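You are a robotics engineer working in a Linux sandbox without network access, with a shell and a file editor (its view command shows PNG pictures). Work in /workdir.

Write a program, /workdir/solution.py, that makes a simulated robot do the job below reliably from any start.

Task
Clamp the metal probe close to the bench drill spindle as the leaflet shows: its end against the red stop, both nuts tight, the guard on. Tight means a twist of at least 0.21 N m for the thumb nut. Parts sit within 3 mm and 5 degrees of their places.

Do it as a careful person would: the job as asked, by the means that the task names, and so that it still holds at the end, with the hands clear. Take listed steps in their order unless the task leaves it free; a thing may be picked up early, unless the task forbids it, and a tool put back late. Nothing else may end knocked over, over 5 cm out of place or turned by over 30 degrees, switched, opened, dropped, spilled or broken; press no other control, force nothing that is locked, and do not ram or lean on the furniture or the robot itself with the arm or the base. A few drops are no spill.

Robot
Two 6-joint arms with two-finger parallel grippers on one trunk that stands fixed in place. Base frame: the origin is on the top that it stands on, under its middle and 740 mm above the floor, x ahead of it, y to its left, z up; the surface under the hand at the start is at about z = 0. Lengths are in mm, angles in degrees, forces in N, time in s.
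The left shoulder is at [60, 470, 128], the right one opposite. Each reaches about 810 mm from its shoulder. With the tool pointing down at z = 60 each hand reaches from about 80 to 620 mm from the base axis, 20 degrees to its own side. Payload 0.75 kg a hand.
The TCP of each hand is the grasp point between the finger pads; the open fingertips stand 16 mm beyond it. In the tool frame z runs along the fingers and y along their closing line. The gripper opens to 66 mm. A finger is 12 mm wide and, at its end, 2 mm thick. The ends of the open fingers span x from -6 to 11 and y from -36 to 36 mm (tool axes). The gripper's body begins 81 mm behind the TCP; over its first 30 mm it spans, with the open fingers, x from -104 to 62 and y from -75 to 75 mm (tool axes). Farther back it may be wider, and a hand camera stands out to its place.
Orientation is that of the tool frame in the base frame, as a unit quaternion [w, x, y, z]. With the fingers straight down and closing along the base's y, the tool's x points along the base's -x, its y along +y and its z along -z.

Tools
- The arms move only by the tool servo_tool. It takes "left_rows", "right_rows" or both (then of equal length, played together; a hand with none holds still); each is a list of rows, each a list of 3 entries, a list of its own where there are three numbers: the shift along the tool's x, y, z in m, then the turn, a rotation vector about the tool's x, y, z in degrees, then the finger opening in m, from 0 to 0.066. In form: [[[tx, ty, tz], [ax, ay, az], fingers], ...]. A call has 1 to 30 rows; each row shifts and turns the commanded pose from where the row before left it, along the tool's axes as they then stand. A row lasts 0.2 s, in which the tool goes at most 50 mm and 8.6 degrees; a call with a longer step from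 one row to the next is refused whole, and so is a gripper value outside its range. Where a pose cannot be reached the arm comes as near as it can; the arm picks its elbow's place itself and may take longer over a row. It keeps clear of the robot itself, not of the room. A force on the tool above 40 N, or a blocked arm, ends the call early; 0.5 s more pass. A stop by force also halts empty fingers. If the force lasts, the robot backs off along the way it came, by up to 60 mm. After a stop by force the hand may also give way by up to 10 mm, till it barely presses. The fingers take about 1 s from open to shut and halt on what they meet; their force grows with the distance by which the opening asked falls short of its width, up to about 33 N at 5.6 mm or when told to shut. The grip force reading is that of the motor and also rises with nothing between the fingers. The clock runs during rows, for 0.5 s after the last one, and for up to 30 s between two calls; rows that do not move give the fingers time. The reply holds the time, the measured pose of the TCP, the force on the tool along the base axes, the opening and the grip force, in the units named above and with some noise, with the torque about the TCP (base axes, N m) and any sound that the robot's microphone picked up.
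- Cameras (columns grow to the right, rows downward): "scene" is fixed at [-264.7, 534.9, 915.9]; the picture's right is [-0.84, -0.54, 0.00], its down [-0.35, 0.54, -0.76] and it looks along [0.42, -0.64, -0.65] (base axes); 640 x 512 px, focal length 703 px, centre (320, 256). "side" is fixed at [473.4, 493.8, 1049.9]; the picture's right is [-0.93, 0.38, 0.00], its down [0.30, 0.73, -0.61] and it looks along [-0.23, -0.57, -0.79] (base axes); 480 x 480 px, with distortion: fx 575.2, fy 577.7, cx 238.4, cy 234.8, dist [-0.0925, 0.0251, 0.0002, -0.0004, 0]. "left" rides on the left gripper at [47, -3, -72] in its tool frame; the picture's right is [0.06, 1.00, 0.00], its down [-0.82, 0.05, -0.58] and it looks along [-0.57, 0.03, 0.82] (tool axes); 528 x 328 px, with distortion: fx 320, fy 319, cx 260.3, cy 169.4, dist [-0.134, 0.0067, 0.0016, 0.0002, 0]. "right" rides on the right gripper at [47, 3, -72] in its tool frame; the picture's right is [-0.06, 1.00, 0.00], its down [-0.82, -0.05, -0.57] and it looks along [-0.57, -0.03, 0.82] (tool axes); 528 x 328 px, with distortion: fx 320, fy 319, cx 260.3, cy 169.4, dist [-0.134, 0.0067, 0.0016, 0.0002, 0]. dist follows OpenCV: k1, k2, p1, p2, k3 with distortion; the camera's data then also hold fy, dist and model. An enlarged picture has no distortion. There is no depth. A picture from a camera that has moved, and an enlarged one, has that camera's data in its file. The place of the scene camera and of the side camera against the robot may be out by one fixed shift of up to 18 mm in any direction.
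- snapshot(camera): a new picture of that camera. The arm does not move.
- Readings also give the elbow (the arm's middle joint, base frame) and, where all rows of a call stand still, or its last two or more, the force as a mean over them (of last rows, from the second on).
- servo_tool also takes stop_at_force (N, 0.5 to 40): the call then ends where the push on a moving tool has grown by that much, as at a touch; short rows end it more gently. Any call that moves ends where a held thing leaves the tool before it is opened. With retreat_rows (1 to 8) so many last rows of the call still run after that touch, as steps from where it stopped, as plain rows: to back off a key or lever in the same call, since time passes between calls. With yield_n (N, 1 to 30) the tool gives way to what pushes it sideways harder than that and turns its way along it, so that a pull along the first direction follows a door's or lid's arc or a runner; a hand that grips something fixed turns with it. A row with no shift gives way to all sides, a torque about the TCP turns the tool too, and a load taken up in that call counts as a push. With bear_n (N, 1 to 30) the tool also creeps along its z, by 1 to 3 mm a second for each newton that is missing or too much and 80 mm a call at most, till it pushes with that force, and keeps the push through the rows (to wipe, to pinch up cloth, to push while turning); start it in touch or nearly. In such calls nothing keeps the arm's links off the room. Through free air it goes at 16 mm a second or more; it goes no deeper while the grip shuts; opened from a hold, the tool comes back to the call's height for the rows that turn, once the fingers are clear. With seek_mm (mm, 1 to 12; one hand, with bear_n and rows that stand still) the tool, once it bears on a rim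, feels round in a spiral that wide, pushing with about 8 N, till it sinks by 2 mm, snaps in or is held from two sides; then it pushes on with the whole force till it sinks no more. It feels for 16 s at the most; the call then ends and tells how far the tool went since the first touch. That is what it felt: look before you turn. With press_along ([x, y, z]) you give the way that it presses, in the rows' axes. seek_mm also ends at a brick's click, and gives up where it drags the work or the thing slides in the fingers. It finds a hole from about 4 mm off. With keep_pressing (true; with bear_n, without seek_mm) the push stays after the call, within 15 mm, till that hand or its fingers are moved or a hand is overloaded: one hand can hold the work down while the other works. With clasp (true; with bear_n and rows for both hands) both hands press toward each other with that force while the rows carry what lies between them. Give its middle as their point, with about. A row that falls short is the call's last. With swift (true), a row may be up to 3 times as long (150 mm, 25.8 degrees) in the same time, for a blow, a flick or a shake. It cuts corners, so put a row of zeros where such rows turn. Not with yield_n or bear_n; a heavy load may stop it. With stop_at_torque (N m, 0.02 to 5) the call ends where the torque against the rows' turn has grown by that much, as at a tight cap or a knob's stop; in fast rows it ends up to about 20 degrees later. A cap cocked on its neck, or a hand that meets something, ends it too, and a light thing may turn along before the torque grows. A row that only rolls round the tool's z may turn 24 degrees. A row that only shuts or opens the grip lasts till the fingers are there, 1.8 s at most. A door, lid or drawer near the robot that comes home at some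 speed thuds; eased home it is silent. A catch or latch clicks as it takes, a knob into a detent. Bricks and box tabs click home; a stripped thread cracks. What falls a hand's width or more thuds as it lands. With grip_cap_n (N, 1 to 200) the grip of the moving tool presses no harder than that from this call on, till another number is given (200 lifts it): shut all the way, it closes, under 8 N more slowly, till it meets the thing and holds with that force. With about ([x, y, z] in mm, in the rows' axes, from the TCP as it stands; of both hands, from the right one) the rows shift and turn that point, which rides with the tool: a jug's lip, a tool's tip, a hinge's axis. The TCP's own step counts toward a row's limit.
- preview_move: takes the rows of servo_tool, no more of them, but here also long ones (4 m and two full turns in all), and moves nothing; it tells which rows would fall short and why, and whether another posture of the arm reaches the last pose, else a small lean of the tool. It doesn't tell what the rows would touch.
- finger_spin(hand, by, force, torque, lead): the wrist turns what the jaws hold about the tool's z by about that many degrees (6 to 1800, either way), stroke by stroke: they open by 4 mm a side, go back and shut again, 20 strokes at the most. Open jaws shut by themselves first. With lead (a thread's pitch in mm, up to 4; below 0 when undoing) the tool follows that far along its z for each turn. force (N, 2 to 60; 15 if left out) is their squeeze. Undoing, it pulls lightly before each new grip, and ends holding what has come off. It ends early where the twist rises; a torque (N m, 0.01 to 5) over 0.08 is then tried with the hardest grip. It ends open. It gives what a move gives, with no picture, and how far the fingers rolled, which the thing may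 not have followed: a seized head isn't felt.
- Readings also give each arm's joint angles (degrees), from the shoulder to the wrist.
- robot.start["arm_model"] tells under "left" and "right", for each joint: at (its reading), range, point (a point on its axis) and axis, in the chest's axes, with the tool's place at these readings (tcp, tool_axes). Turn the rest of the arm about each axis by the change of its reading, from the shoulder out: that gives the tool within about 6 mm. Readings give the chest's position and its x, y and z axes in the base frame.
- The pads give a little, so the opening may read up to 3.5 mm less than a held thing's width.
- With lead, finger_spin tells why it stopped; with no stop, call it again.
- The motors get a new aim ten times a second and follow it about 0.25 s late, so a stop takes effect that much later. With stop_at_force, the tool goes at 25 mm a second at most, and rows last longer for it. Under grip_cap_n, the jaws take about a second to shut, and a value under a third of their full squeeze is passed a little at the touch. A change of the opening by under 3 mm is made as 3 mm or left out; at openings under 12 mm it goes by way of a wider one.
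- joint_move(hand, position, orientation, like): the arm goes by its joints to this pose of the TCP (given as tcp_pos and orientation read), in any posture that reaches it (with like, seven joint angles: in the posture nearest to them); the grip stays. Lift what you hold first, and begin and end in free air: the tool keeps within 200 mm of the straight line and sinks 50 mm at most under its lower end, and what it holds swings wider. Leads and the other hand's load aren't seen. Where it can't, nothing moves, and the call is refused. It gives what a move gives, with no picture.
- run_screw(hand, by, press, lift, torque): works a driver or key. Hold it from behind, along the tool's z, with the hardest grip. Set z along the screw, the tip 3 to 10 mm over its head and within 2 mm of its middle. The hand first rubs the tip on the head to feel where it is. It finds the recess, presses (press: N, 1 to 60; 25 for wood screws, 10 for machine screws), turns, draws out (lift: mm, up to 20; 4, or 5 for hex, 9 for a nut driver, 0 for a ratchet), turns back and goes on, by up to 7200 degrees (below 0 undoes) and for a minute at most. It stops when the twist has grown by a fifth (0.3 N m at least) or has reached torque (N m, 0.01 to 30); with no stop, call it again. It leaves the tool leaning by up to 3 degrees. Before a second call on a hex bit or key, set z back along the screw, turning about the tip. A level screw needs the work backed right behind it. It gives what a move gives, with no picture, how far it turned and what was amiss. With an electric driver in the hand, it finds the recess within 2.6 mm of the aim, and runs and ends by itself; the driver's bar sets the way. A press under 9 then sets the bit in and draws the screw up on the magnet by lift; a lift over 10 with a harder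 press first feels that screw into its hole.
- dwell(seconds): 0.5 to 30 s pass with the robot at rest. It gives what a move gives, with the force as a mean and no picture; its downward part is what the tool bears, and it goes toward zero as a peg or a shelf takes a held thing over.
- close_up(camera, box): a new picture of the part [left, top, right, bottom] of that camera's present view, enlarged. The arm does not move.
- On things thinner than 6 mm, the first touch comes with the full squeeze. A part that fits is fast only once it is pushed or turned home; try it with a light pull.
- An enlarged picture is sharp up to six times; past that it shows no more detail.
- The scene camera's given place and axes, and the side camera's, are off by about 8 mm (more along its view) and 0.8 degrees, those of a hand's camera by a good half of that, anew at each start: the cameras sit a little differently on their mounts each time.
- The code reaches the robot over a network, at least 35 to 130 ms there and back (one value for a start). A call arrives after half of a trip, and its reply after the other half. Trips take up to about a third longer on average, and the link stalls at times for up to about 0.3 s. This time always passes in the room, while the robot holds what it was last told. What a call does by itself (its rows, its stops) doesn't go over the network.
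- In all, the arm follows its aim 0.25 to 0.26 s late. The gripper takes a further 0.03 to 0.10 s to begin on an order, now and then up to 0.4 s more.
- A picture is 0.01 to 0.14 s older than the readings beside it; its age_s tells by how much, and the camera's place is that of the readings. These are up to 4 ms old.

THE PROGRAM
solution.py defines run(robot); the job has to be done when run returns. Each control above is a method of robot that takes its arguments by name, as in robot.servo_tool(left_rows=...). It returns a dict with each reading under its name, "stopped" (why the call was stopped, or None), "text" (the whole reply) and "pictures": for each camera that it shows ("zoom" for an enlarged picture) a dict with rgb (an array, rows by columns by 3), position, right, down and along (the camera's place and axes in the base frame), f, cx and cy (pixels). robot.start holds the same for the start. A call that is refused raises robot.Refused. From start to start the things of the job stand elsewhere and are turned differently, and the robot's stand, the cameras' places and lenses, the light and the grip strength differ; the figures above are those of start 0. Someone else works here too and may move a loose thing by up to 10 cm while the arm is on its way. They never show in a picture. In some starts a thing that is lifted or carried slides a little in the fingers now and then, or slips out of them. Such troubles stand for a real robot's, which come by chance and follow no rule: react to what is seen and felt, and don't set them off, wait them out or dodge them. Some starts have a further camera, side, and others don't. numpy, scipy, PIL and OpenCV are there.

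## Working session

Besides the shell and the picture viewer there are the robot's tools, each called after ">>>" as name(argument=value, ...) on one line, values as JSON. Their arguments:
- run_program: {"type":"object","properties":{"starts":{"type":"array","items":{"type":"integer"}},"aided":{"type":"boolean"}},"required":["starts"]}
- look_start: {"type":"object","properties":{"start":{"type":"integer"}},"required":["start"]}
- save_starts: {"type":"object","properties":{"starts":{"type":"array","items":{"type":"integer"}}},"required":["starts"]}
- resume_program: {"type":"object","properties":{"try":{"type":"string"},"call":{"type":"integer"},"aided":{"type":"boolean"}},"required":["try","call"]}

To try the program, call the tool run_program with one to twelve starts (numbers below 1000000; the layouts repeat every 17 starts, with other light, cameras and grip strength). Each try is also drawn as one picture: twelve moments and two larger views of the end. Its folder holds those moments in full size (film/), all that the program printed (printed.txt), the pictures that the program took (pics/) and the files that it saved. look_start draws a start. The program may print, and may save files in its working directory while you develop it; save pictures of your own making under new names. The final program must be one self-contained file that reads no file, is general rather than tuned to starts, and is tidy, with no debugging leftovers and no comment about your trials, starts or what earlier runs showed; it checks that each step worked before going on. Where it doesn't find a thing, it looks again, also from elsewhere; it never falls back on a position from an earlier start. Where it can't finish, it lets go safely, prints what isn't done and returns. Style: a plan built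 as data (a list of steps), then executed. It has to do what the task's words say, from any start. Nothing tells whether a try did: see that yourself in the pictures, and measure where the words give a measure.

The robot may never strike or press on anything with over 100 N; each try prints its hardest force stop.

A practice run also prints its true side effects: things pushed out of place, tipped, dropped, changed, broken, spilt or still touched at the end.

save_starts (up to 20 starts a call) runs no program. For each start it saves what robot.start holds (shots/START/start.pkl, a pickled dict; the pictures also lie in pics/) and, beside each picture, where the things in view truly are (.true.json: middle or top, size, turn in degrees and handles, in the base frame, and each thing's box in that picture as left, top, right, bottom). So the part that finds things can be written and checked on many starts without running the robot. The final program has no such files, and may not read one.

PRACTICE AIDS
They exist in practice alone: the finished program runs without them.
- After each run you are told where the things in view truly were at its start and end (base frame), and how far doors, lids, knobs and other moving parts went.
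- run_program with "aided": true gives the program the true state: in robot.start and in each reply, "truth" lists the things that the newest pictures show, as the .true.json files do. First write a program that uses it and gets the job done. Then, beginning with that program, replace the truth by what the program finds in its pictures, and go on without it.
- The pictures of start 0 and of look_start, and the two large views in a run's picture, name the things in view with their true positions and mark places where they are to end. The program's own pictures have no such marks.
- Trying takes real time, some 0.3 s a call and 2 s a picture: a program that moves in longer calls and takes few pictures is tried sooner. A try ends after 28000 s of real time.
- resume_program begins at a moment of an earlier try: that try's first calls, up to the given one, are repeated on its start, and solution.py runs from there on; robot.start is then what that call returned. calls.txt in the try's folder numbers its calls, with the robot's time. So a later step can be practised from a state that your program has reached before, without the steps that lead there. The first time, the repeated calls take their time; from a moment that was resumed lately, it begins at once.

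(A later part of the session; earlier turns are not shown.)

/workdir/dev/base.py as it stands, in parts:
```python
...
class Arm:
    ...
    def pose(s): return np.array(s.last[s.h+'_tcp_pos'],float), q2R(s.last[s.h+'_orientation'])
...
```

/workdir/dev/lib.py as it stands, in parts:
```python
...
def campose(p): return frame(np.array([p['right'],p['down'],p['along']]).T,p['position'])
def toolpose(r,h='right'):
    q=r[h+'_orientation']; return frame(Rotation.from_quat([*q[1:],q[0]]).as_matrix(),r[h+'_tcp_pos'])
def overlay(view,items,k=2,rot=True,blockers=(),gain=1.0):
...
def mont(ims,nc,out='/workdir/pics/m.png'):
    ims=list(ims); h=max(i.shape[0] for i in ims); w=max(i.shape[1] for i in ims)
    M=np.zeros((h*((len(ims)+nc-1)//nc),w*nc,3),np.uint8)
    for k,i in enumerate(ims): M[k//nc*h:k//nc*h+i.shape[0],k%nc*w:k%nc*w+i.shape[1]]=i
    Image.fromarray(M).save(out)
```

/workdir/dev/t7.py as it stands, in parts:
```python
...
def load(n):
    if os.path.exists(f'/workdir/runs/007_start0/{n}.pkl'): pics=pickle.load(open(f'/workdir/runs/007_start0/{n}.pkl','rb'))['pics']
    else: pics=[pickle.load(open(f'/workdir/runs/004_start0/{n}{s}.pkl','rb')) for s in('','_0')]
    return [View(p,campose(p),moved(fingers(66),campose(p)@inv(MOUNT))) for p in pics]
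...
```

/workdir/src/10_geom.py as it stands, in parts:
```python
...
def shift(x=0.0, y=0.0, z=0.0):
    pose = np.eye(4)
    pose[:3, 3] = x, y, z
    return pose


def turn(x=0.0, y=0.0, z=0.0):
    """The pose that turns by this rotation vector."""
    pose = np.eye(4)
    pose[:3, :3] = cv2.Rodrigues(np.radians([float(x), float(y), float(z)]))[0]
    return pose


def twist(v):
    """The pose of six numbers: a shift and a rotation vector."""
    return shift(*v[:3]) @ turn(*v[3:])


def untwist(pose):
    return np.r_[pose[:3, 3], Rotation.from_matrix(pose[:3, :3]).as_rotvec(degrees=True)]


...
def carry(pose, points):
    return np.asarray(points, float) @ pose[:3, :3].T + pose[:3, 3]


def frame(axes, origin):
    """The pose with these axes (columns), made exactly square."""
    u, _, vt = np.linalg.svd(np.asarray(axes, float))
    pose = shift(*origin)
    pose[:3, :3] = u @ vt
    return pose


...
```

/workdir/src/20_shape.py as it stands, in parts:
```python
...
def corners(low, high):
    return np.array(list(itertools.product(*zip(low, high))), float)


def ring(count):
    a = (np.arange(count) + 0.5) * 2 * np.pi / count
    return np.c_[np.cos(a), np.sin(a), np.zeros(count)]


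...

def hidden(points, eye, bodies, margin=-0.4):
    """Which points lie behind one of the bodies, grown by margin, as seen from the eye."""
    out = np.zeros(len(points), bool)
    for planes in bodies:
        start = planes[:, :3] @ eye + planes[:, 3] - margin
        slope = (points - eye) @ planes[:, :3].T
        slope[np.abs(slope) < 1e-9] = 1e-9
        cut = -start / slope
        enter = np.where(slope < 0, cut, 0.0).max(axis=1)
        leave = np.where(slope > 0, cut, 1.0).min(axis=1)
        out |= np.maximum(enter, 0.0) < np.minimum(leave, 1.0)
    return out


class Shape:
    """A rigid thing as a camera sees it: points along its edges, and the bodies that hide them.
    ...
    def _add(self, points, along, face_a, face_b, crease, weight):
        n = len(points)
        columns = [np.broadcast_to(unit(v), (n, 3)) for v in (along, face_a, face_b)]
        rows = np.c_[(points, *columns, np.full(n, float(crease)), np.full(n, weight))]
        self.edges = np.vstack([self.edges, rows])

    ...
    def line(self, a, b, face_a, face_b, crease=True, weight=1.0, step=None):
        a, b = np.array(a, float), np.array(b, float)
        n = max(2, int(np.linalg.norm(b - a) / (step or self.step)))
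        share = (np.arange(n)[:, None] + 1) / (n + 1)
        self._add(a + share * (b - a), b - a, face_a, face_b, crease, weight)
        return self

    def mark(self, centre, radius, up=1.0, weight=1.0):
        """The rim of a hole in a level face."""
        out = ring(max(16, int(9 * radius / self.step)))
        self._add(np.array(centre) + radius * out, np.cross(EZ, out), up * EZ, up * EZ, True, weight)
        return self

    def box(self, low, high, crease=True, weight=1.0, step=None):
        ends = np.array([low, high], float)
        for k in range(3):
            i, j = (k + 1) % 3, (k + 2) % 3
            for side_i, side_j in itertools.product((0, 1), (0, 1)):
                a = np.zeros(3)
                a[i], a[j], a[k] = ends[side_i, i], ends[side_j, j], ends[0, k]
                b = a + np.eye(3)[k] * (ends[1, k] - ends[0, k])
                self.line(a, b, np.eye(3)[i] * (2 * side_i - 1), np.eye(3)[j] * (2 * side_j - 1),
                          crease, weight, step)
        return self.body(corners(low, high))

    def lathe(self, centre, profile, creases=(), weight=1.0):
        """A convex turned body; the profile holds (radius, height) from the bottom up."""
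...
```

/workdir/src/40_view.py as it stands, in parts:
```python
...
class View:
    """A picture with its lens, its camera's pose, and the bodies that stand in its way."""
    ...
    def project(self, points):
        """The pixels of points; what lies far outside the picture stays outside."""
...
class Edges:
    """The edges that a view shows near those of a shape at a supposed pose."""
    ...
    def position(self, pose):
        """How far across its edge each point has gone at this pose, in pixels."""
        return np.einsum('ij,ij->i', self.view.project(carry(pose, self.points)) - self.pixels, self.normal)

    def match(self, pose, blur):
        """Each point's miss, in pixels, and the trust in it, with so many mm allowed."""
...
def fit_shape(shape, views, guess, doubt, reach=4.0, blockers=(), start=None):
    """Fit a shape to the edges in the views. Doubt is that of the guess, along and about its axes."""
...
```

View /workdir/pics/m.png

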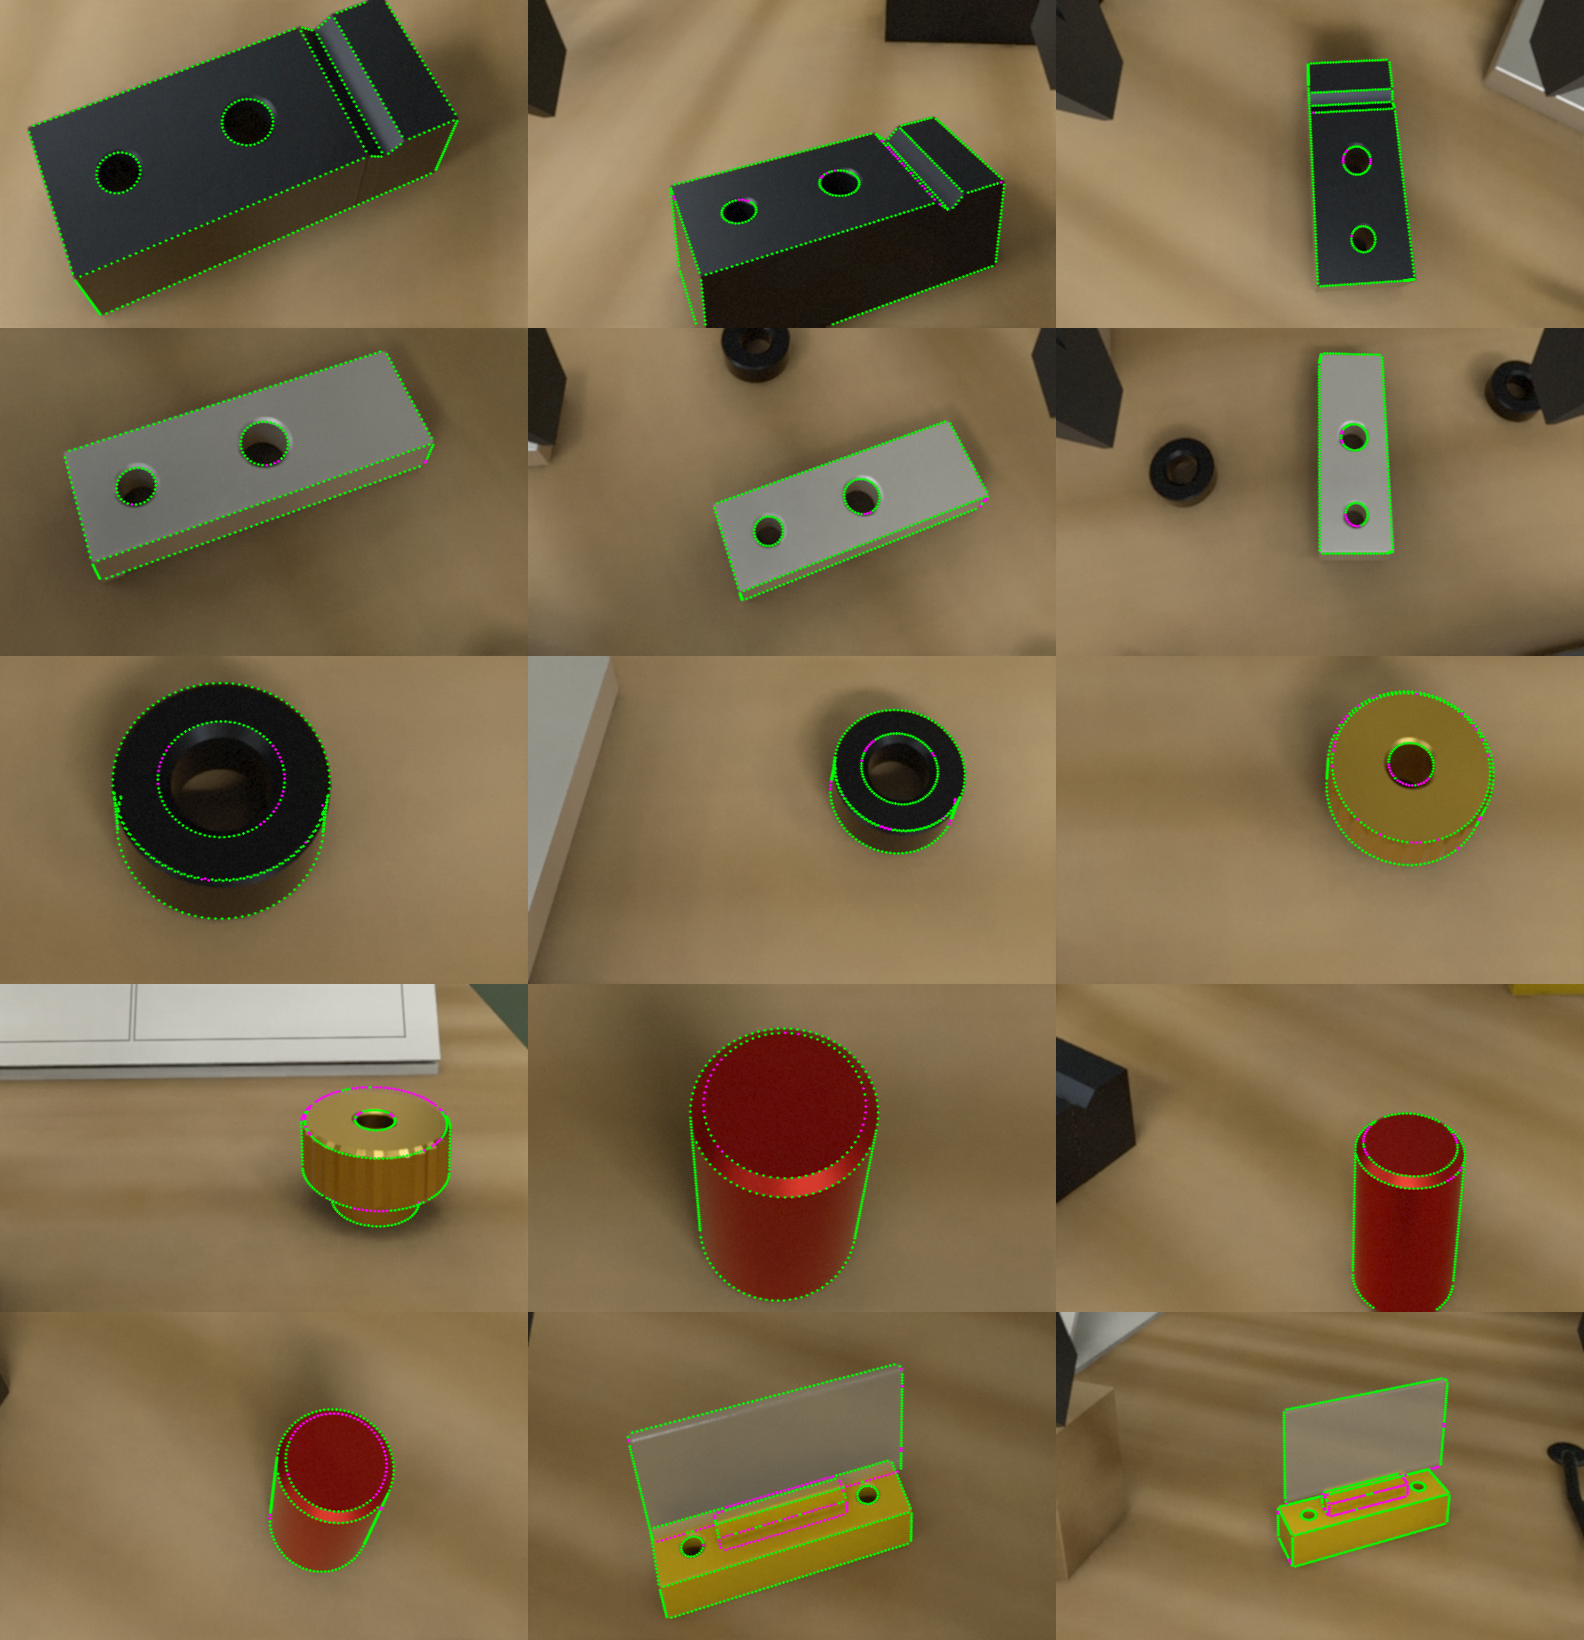

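```bash
cd /workdir; cat > dev/t8.py <<'E'
__name__='x'
exec(open('/workdir/dev/lib.py').read()); exec(open('/workdir/dev/cal.py').read())
MOUNT=twist([47.5,2.8,-71.5,-26.85,-28.5,90.2])
def shape(p,g):
    globals().update(p); s=Shape(1.0)
    for sg in(-1,1):
        P=lambda x,y,z:(x,sg*(g/2+y),z); n=[1,0,-1]
        s.line(P(xa,ya,za),P(xb,ya,zb),n,n)
        s.line(P(xa,yc,zc),P(xd,yd,-20),n,n)
        s.line(P(xb,ya,zb),P(xe,ye,-30),n,n)
    return s
p=dict(xa=6,ya=0,za=16,xb=-6,zb=16,yc=2,zc=16,xd=15,yd=15,xe=-10,ye=1)
data=[]
for g in (66,40,28,16):
    d=pickle.load(open(f'/workdir/runs/005_start0/g{g:02d}.pkl','rb')); data.append((d['read']['right_gripper_width'],[View(q,MOUNT) for q in d['pics']]))
# rough start from picked corners
pk=[(0,-1,(23,76),(40,132)),(0,1,(480,50),(469,111)),(2,-1,(152,69),(161,126)),(2,1,(347,58),(344,118))]
def res(x):
    r=[]
    for i,sg,a,b in pk:
        g,vs=data[i]
        r+=list(vs[1].project([x[0],x[5]+sg*(g/2+x[4]),x[1]])-a)+list(vs[1].project([x[2],x[5]+sg*(g/2+x[4]),x[3]])-b)
    return r
o=least_squares(res,[6,16,-6,16,0,0]); print(o.x,o.fun)
p.update(xa=o.x[0],za=o.x[1],xb=o.x[2],zb=o.x[3],ya=o.x[4],zc=o.x[1])
free=list(p); T=shift(0,o.x[5],0); p00=dict(p)
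for span in (5,4,3,2,1.5,1,.7,.5,.3,.2,.2):
    n=len(free)+3; A=np.eye(n)/8**2; b=np.zeros(n); b[:len(free)]=-np.array([p[k]-p00[k] for k in free])/64; tot=sw=0
    for g,vs in data:
        S=shape(p,g)
        for v in vs:
            e=Edges(v,S,T,2*span); J=[]
            for k in free:
                P=shape({**p,k:p[k]+.002},g).edges[:,:3]; dd,ii=cKDTree(P).query(e.points)
                J.append(np.where(dd<.01,np.einsum('ij,ij->i',v.project(carry(T,P[ii]))-e.pixels,e.normal)/.002,0))
            for j in (1,3,5): J.append(e.position(T@twist(np.eye(6)[j]*.01))/.01)
            J=np.array(J).T; m,t=e.match(T,span*.7); w=t/(1+(e.scale*.25)**2); A+=J.T@(J*w[:,None]); b+=J.T@(m*w); sw+=t.sum(); tot+=len(t)
    x=np.linalg.solve(A,b)
    for j,k in enumerate(free): p[k]+=x[j]
    T=T@twist([0,x[-3],0,x[-2],0,x[-1]])
print({k:round(float(v),2) for k,v in p.items()},untwist(T),sw/tot)
ims=[overlay(v,[(shape(p,g),T)],1,gain=1.6) for g,vs in data[::2] for v in vs]
for h,M in (('right',MOUNT),('left',twist([47.4,-2.9,-71.7,-28.08,-26.43,83.62]))):
  o=[]
  for s in range(17):
    d=pickle.load(open(f'/workdir/shots/{s}/start.pkl','rb')); v=View(d['pictures'][h],M)
    f=max((fit_shape(shape(p,66),[v],np.eye(4),[4,4,4,.5,.5,.5],4,start=shift(x,y,0)) for x in(-3,3) for y in (-3,3)),key=lambda f:f.support); o.append(np.r_[untwist(f.pose),f.score])
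  o=np.array(o); print(h,'mean',o.mean(0),'sd',o.std(0)); print(o[:5])
mont(ims,2)
E
time python3 dev/t8.py
```

```text
[10.97  8.7   1.21  8.77  0.05 -0.18] [-0.19 -0.19  0.53  0.8  -0.25  0.59  0.56 -0.45 -0.62 -0.28  0.38  0.53 -0.7  -0.04  0.41 -0.96]
{'xa': 10.92, 'ya': 0.02, 'za': 8.9, 'xb': 1.08, 'zb': 8.94, 'yc': 2.21, 'zc': 8.78, 'xd': 16.68, 'yd': 15.1, 'xe': -12.75, 'ye': 3.94} [-0.   -0.39  0.   -0.25  0.   -0.02] 0.8342022531179747
right mean [-1.58  0.35  5.95 -0.18  0.17 -0.27  0.82] sd [3.9  2.11 4.13 0.2  0.25 0.4  0.05]
[[  0.04  -0.34   0.08  -0.21   0.09   0.06   0.81]
 [-10.2    0.75  11.79  -0.21   0.04   0.03   0.9 ]
 [  3.31  -3.27   1.19   0.2   -0.04   0.07   0.86]
 [  0.7    2.47   5.03  -0.5    0.2   -1.38   0.7 ]
 [  0.66   2.59   3.35  -0.09   0.24  -0.17   0.87]]
left mean [-2.64 -0.66  5.59  0.05  0.13  0.19  0.78] sd [3.14 2.04 3.81 0.2  0.18 0.45 0.04]
[[ 2.41  0.93  2.84 -0.32  0.09  0.36  0.77]
 [ 0.1  -4.69  1.44  0.28  0.19 -0.25  0.82]
 [-3.94  1.52  6.81  0.15  0.08 -0.45  0.76]
 [-3.23 -2.21 11.2  -0.02 -0.02 -0.25  0.79]
 [-1.52  0.79  7.08  0.05  0.03  0.41  0.81]]
real	0m4.936s
user	0m4.881s
sys	0m0.176s
```

View /workdir/pics/m.png

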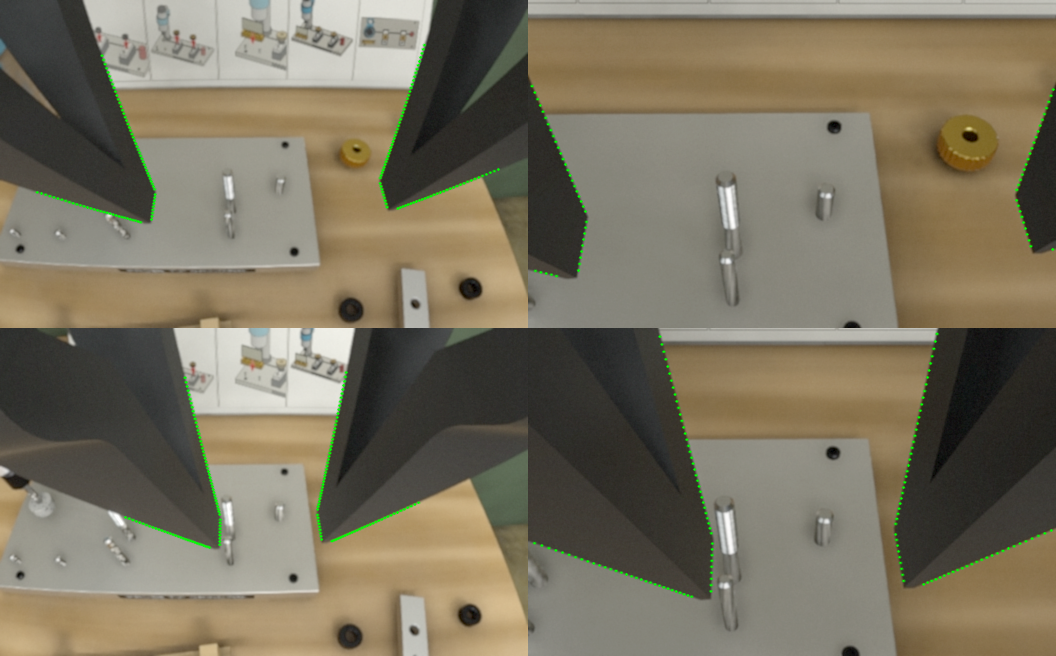

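```bash
cd /workdir; python3 - <<'E'
import re
s=open('src/20_shape.py').read()
old=s[s.index("    def mark("):s.index("    def box(")]
new='''    def hole(self, centre, radius, chamfer=0.6, up=1.0):
        """The two rims of a chamfered hole in a level face."""
        out = ring(max(16, int(6.3 * radius / self.step)))
        face, slope, along = up * EZ, up * EZ - out, np.cross(EZ, out)
        self._add(np.array(centre) + (radius + chamfer) * out, along, face, face, True, 1.0)
        self._add(np.array(centre) + radius * out - chamfer * face, along, slope, -out, True, 1.0)
        return self

'''
s=s.replace(old,new).replace("margin=-0.4","margin=-0.7")
open('src/20_shape.py','w').write(s)
E
cat > src/30_models.py <<'E'
# --------------------------------------------------------------------------- the kit and the hand
# The plate's frame lies in the middle of its top, with y toward the drill and x toward the column.
# A part's frame lies on its underside, in the axis of the hole that finds its pin first.

PLATE_HALF = np.array([65.0, 138.0])
PLATE_HEIGHT = 14.0
STUD_X, STUD_YS, STUD_HEIGHT = -16.0, (18.0, -68.0), 62.0
GUIDE_X, GUIDE_HEIGHT = -39.0, 44.0
PROBE_X, PROBE_HALF, PROBE_RADIUS = 3.0, 90.0, 2.0
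STOP_Y, STOP_RADIUS, STOP_PIN_HEIGHT = -109.4, 11.0, 22.0
GUARD_X, GUARD_Y, GUARD_PIN_HEIGHT = -41.0, 96.0, 12.0
SPINDLE, COLUMN = (3.0, 96.0), (47.0, 96.0)
SCREWS = ((54.0, -118.0), (-54.0, -118.0), (-54.0, 111.0))

# Upright cylinders as (x, y, radius, foot, top).
DRILL = [(*SPINDLE, 10, 19, 29), (*SPINDLE, 9, 29, 62), (*SPINDLE, 23.5, 62, 192), (*SPINDLE, 28.5, 104, 140),
         (*COLUMN, 16, 0, 12), (*COLUMN, 11.5, 0, 180), (*COLUMN, 24, 104, 140), (25, 96, 24, 104, 140),
         (20, 96, 22, 192, 212), (62, 100, 22, 150, 212)]
PINS = ([(STUD_X, y, 3.8, 0, STUD_HEIGHT) for y in STUD_YS] + [(GUIDE_X, y, 3.0, 0, GUIDE_HEIGHT) for y in STUD_YS]
        + [(PROBE_X, STOP_Y, 4.0, 0, STOP_PIN_HEIGHT)]
        + [(GUARD_X, GUARD_Y + y, 2.5, 0, GUARD_PIN_HEIGHT) for y in (-22, 22)])


def cylinder(x, y, radius, foot, top):
    return np.vstack([[x, y, z] + radius * ring(12) for z in (foot, top)])


def plate_shape():
    shape = Shape(1.2)
    for axis, side in itertools.product((0, 1), (-1, 1)):
        out, along = side * np.eye(3)[axis], np.eye(3)[1 - axis] * PLATE_HALF[1 - axis]
        middle = out * (PLATE_HALF[axis] - 0.2)
        shape.line(middle - along - 0.4 * out, middle + along - 0.4 * out, EZ, EZ + out, False, 1.5, 3.0)
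        shape.line(middle - along - 0.4 * EZ, middle + along - 0.4 * EZ, out, EZ + out, True, 1.0, 3.0)
    shape.body(corners((*-PLATE_HALF, -PLATE_HEIGHT), (*PLATE_HALF, 0)))
    for x, y, radius, _, top in PINS:
        cone = 2.3 if top == STUD_HEIGHT else 1.2
        shape.lathe((x, y), [(radius, 0), (radius, top - cone), (radius - 1.15, top)], (1, 2), 0.25)
    for screw in SCREWS:
        shape.lathe(screw, [(3.85, 0), (3.85, 2.5), (3.35, 3)], weight=2.0)
    shape.lathe(COLUMN, [(15.9, 0), (15.9, 11), (15, 12)], weight=0.5)
    shape.lathe(SPINDLE, [(10, 19.2), (10, 28.3)], weight=0.5)
    for body in DRILL[1:4] + DRILL[5:8]:
        shape.body(cylinder(*body))
    return shape


def cradle_shape():
    shape = Shape(1.5)
    profile = [(-35, 0), (33, 0), (33, 24), (22.5, 24), (19, 20.5), (15.5, 24), (-35, 24)]
    sides = list(zip(profile, profile[1:] + profile[:1]))
    normals = [(b[1] - a[1], 0, a[0] - b[0]) for a, b in sides]
    for k, (a, b) in enumerate(sides):
        for y in (-14, 14):
            shape.line((a[0], y, a[1]), (b[0], y, b[1]), normals[k], y * EY)
        shape.line((a[0], -14, a[1]), (a[0], 14, a[1]), normals[k], normals[k - 1])
    for z, up in ((24, 1), (0, -1)):
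        shape.hole((0, 0, z), 4.25, up=up).hole((-23, 0, z), 3.35, up=up)
    for low, high in ((-35, 15.5), (22.5, 33)):
        shape.body(corners((low, -14, 0), (high, 14, 24)))
    return shape.body(corners((-35, -14, 0), (33, 14, 20.5)))


def strap_shape():
    shape = Shape(1.3).box((-32.6, -10, 0), (27.8, 10, 9.5))
    for z, up in ((9.5, 1), (0, -1)):
        shape.hole((0, 0, z), 4.2, up=up).hole((-23, 0, z), 3.3, up=up)
    return shape


def collar_shape():
    shape = Shape(0.8).lathe((0, 0), [(8.9, 0), (9.5, 0.6), (9.5, 8.4), (8.9, 9)], (0, 1, 2, 3))
    return shape.hole((0, 0, 9), 4.5, 1.0).hole((0, 0, 0), 4.5, 1.0, -1)


def nut_shape():
    shape = Shape(1.0).lathe((0, 0), [(9, 0), (9, 7)], (0,))
    shape.lathe((0, 0), [(14, 7), (14.8, 7.8), (14.8, 18.2), (14, 19)], (0, 3))
    return shape.hole((0, 0, 19), 4.1).hole((0, 0, 0), 4.1, up=-1)


def stop_shape():
    return Shape(1.0).lathe((0, 0), [(11, 0), (11, 34.5), (9.5, 36)], (0, 1, 2)).hole((0, 0, 0), 4.2, up=-1)


def guard_shape():
    shape = Shape(1.3).box((-1.3, -30.5, 21), (1.3, 30.5, 58), crease=False)
    shape.bodies.clear()  # the pane is clear
    shape.box((-8, -31, 0), (8, 31, 13.6)).body(corners((-3.4, -16, 13), (3.4, 16, 19)))
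    return shape.hole((0, -22, 13.6), 2.7, 0.3).hole((0, 22, 13.6), 2.7, 0.3)


def probe_shape():
    """The probe lies along its own z."""
    return Shape(2.5).lathe((0, 0), [(PROBE_RADIUS, -PROBE_HALF), (PROBE_RADIUS, PROBE_HALF)], (0, 1), 1.0)


PLATE = plate_shape()

TIP = np.array([3.5, 0.0, 16.0])  # the middle of the fingertips, in the tool's frame
FULL_OPENING = 66.0
FINGER = np.array([(-1.5, 0, 16), (8.5, 0, 16), (-1.5, 2.2, 16), (8.5, 2.2, 16), (-23, 6, -45), (21, 6, -45),
                   (-23, 16, -45), (21, 30, -45), (-23, 6, -72), (21, 6, -72), (-23, 30, -72), (21, 30, -72)], float)
HAND_BODY = [
    np.array([(x, y, z) for z in (-97, -76) for x, y in ((-22, -75), (-22, 75), (18, -75), (18, 75), (30, -20), (30, 20))]),
    corners((30, -12, -88), (62, 12, -64)),  # the hand camera
    np.array([(x, y, z) for y in (-22, 22) for x, z in ((-60, -82), (-104, -100), (-94, -132), (-20, -125), (-20, -95))]),
    corners((-42, -26, -225), (24, 26, -97))]  # the wrist


def finger_points(opening):
    return [(FINGER + [0, opening / 2, 0]) * [1, side, 1] for side in (-1, 1)]


def finger_shape(opening):
    shape = Shape(1.0)
    toward_camera = (1, 0, -1)
    for side in (-1, 1):
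        for a, b in (((8.4, 0, 16), (-1.4, 0, 16)), ((8.4, 2.2, 15.9), (14.2, 15.1, -12.9)),
                     ((-1.4, 0, 16), (-15.25, 3.95, -22.9))):
            a, b = ((np.array(p) + [0, opening / 2, 0]) * [1, side, 1] for p in (a, b))
            shape.line(a, b, toward_camera, toward_camera)
    return shape


E
cat > src/50_kin.py <<'E'
# --------------------------------------------------------------------------- arm kinematics

DOWN = turn(y=180)  # fingers down, closing along y, the camera looking along x
ALONG_FOREARM = turn(y=90)


class Chain:
    """The six joints of an arm, and how its true joint angles differ from those read."""

    GRAVITY = 9.81e-3
    # The links that the joints carry: the joint, the mass in kg, and where it lies in the joint's frame.
    MASSES = ((1, 0.79, (21, 0, 226)), (2, 0.32, (106, 0, 0)), (3, 0.41, (251, 7, 0)),
              (4, 0.12, (47, 0, 10)), (5, 0.84, (100, 0, 18)))
    AXES = (EZ, EY, EY, EX, EY, EX)

    def __init__(self, model, chest):
        points = np.array(model['point'], float)
        self.shoulder = points[1] + chest
        self.upper = np.linalg.norm(points[3] - points[1])
        self.fore = np.linalg.norm(points[5] - points[3])
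        self.hand = np.linalg.norm(np.array(model['tcp']) - points[5])
        rise = (points[3] - points[1])[2] / self.upper
        reach = np.sign((points[3] - points[1])[:2] @ (points[5] - points[1])[:2])
        self.crook = reach * np.degrees(np.arccos(rise)) - model['at'][1]
        self.limits = np.array([model['range'][k] for k in (0, 1, 3, 4, 5, 6)], float)

    def links(self, q):
        """The frame of each joint, and last the tool's."""
        elbow = self.upper * np.array([np.sin(np.radians(self.crook)), 0, np.cos(np.radians(self.crook))])
        steps = (shift(*self.shoulder) @ turn(z=q[0]), turn(y=q[1]), shift(*elbow) @ turn(y=q[2] - 90),
                 turn(x=q[3]), shift(self.fore) @ turn(y=q[4]), turn(x=q[5]), shift(self.hand) @ ALONG_FOREARM)
        return list(itertools.accumulate(steps, np.matmul))

    def joints(self, pose):
        """The joint angles for a pose of the tool, or None where the arm is too short."""
        x, y, z = pose[:3, 3] - self.hand * pose[:3, 2] - self.shoulder
        out = np.hypot(x, y)
        far = np.hypot(out, z)
        a, b = self.upper, self.fore
        if not abs(a - b) + 50 < far < a + b:
            return None
        upper = np.degrees(np.arctan2(out, z) - np.arccos((a * a + far * far - b * b) / (2 * a * far)))
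        bend = np.degrees(np.arccos((far * far - a * a - b * b) / (2 * a * b)))
        q = [np.degrees(np.arctan2(y, x)), upper - self.crook, bend + self.crook]
        m = inv(turn(z=q[0]) @ turn(y=q[1] + q[2] - 90)) @ pose @ inv(ALONG_FOREARM)
        wrist = np.arctan2(m[1, 0], -m[2, 0]), np.arccos(np.clip(m[0, 0], -1, 1)), np.arctan2(m[0, 1], m[0, 2])
        return np.r_[q, np.degrees(wrist)]

    def slack(self, pose):
        """How many degrees the pose keeps from the joints' ends and from a stretched elbow or wrist."""
        q = self.joints(pose)
        if q is None:
            return -90.0
        return min(np.min(q - self.limits[:, 0]), np.min(self.limits[:, 1] - q), q[2] - self.crook - 12, q[4] - 12)

    def torques(self, q):
        """The torque of the arm's own weight on each joint, in N m."""
        links = self.links(q)
        out = np.zeros(6)
        for joint, mass, place in self.MASSES:
            centre = carry(links[joint], place)
            for k in range(1, joint + 1):
                axis, arm = links[k][:3, :3] @ self.AXES[k], centre - links[k][:3, 3]
                out[k] += mass * self.GRAVITY * (axis[1] * arm[0] - axis[0] * arm[1])
        return out


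E
cat > dev/t9.py <<'E'
exec(open('/workdir/dev/lib.py').read())
d0=pickle.load(open('/workdir/shots/0/start.pkl','rb')); ch=Chain(d0['arm_model']['right'],np.array(d0['chest position'])); print(ch.upper,ch.fore,ch.hand,ch.crook)
cl=Chain(d0['arm_model']['left'],np.array(d0['chest position'])); print(cl.upper,cl.fore,cl.hand,cl.crook,cl.joints(toolpose(d0,'left')),d0['left_joint angles'])
for k in (0,3,8):
    d=pickle.load(open(f'/workdir/runs/005_start0/v{k:02d}.pkl','rb')); T=toolpose(d['read']); q=ch.joints(T); print(q,d['read']['right_joint angles'],untwist(inv(T)@ch.links(q)[-1]),ch.torques(q))
def wire(im,v,pts,c,k=1):
    H=ConvexHull(pts); px=v.project(pts)
    for i,s in enumerate(H.simplices):
        for j,n in enumerate(H.neighbors[i]):
            if H.equations[i,:3]@H.equations[n,:3]<.999:
                a,b=np.delete(s,j); cv2.line(im,tuple(np.int32(px[a]*k)),tuple(np.int32(px[b]*k)),c,1,cv2.LINE_AA)
ims=[]
for k,j,tip in [(0,0,(330,373)),(2,0,(335,372)),(0,1,None),(2,1,None)]:
    d=pickle.load(open(f'/workdir/runs/007_start0/hand{k}.pkl','rb')); p=d['pics'][j]; v=View(p,campose(p))
    f=max((fit_shape(PLATE,[v],shift(333+x,-225+y,14),[20,20,20,1,1,1],6) for x in (-10,0,10) for y in(-10,0,10)),key=lambda f:f.support); print(untwist(f.pose),f.score)
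    T=f.pose@inv(twist([320,-208,20,1.5,.5,-1]))@toolpose(d['read'])
    im=np.uint8(255*(p['rgb']/255)**.6).copy()
    for b in HAND_BODY+finger_points(d['read']['right_gripper_width']): wire(im,v,carry(T,b),(0,255,0))
    for b in DRILL: wire(im,v,carry(f.pose,cylinder(*b)),(255,0,0))
    ims.append(im)
P=pickle.load(open('/workdir/dev/pp2.pkl','rb'))[1]
for k in (9,2):
    d=pickle.load(open(f'/workdir/runs/005_start0/v{k:02d}.pkl','rb')); p=d['pics'][0]; v=View(p,campose(p)); f=fit_shape(PLATE,[v],P[k],[9,9,9,2,2,2],4); print(untwist(f.pose),f.score)
    im=cv2.resize(p['rgb'],None,fx=3,fy=3)
    for b in DRILL: wire(im,v,carry(f.pose,cylinder(*b)),(255,0,0),3)
    ims.append(im[::-1,::-1][:900,450:1090] if k==9 else im[::-1,::-1][:500,450:1090])
mont(ims[:2]+ims[5:]+ims[2:4],3); mont(ims[4:5],1,'/workdir/pics/m2.png')
E
python3 dev/t9.py
```

```text
305.9022883209604 300.02388238271965 199.71041535182883 11.225533007638099
305.88334377667576 299.97719913353416 199.71564785965072 11.23682928634944 [  0.12 -19.15  90.98   0.   108.86   0.23] [-0.1, -19.1, 0.0, 90.9, 0.0, 108.9, -0.3]
[ 47.83 -11.52  96.87  -0.22  95.06  47.93] [47.8, -11.5, 0.0, 96.9, -0.2, 95.1, 47.9] [-0.  0.  0. -0.  0. -0.] [ 0.    4.04  4.26  0.09  0.1  -0.  ]
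[ 44.29   3.82  78.71 -11.54 107.93 -48.1 ] [44.3, 3.8, 0.0, 78.7, -11.5, 107.9, -48.1] [ 0. -0.  0. -0.  0. -0.] [ 0.    5.68  4.08  0.04 -0.05 -0.  ]
[ 83.27 -16.54 132.93 -39.06  65.4  100.39] [83.3, -16.6, 0.0, 132.9, -39.0, 65.3, 100.3] [-0. -0. -0.  0. -0. -0.] [ 0.    2.99  3.8   0.54 -0.11 -0.  ]
[ 324.05 -222.32   27.97   -0.64   -0.02    0.02] 0.6451751480481365
[ 323.61 -221.82   28.62   -0.63    0.03   -0.  ] 0.6029470784979483
[ 327.09 -207.39   17.69    0.29    0.25    0.12] 0.7889376839418629
[ 327.09 -207.39   17.74    0.31    0.23    0.12] 0.7870735820905066
[ 311.67 -216.61   11.26    0.05    0.78   -1.07] 0.5763639836025709
[ 326.13 -204.74   27.22    1.87    0.11   -0.78] 0.6025231639393379
```

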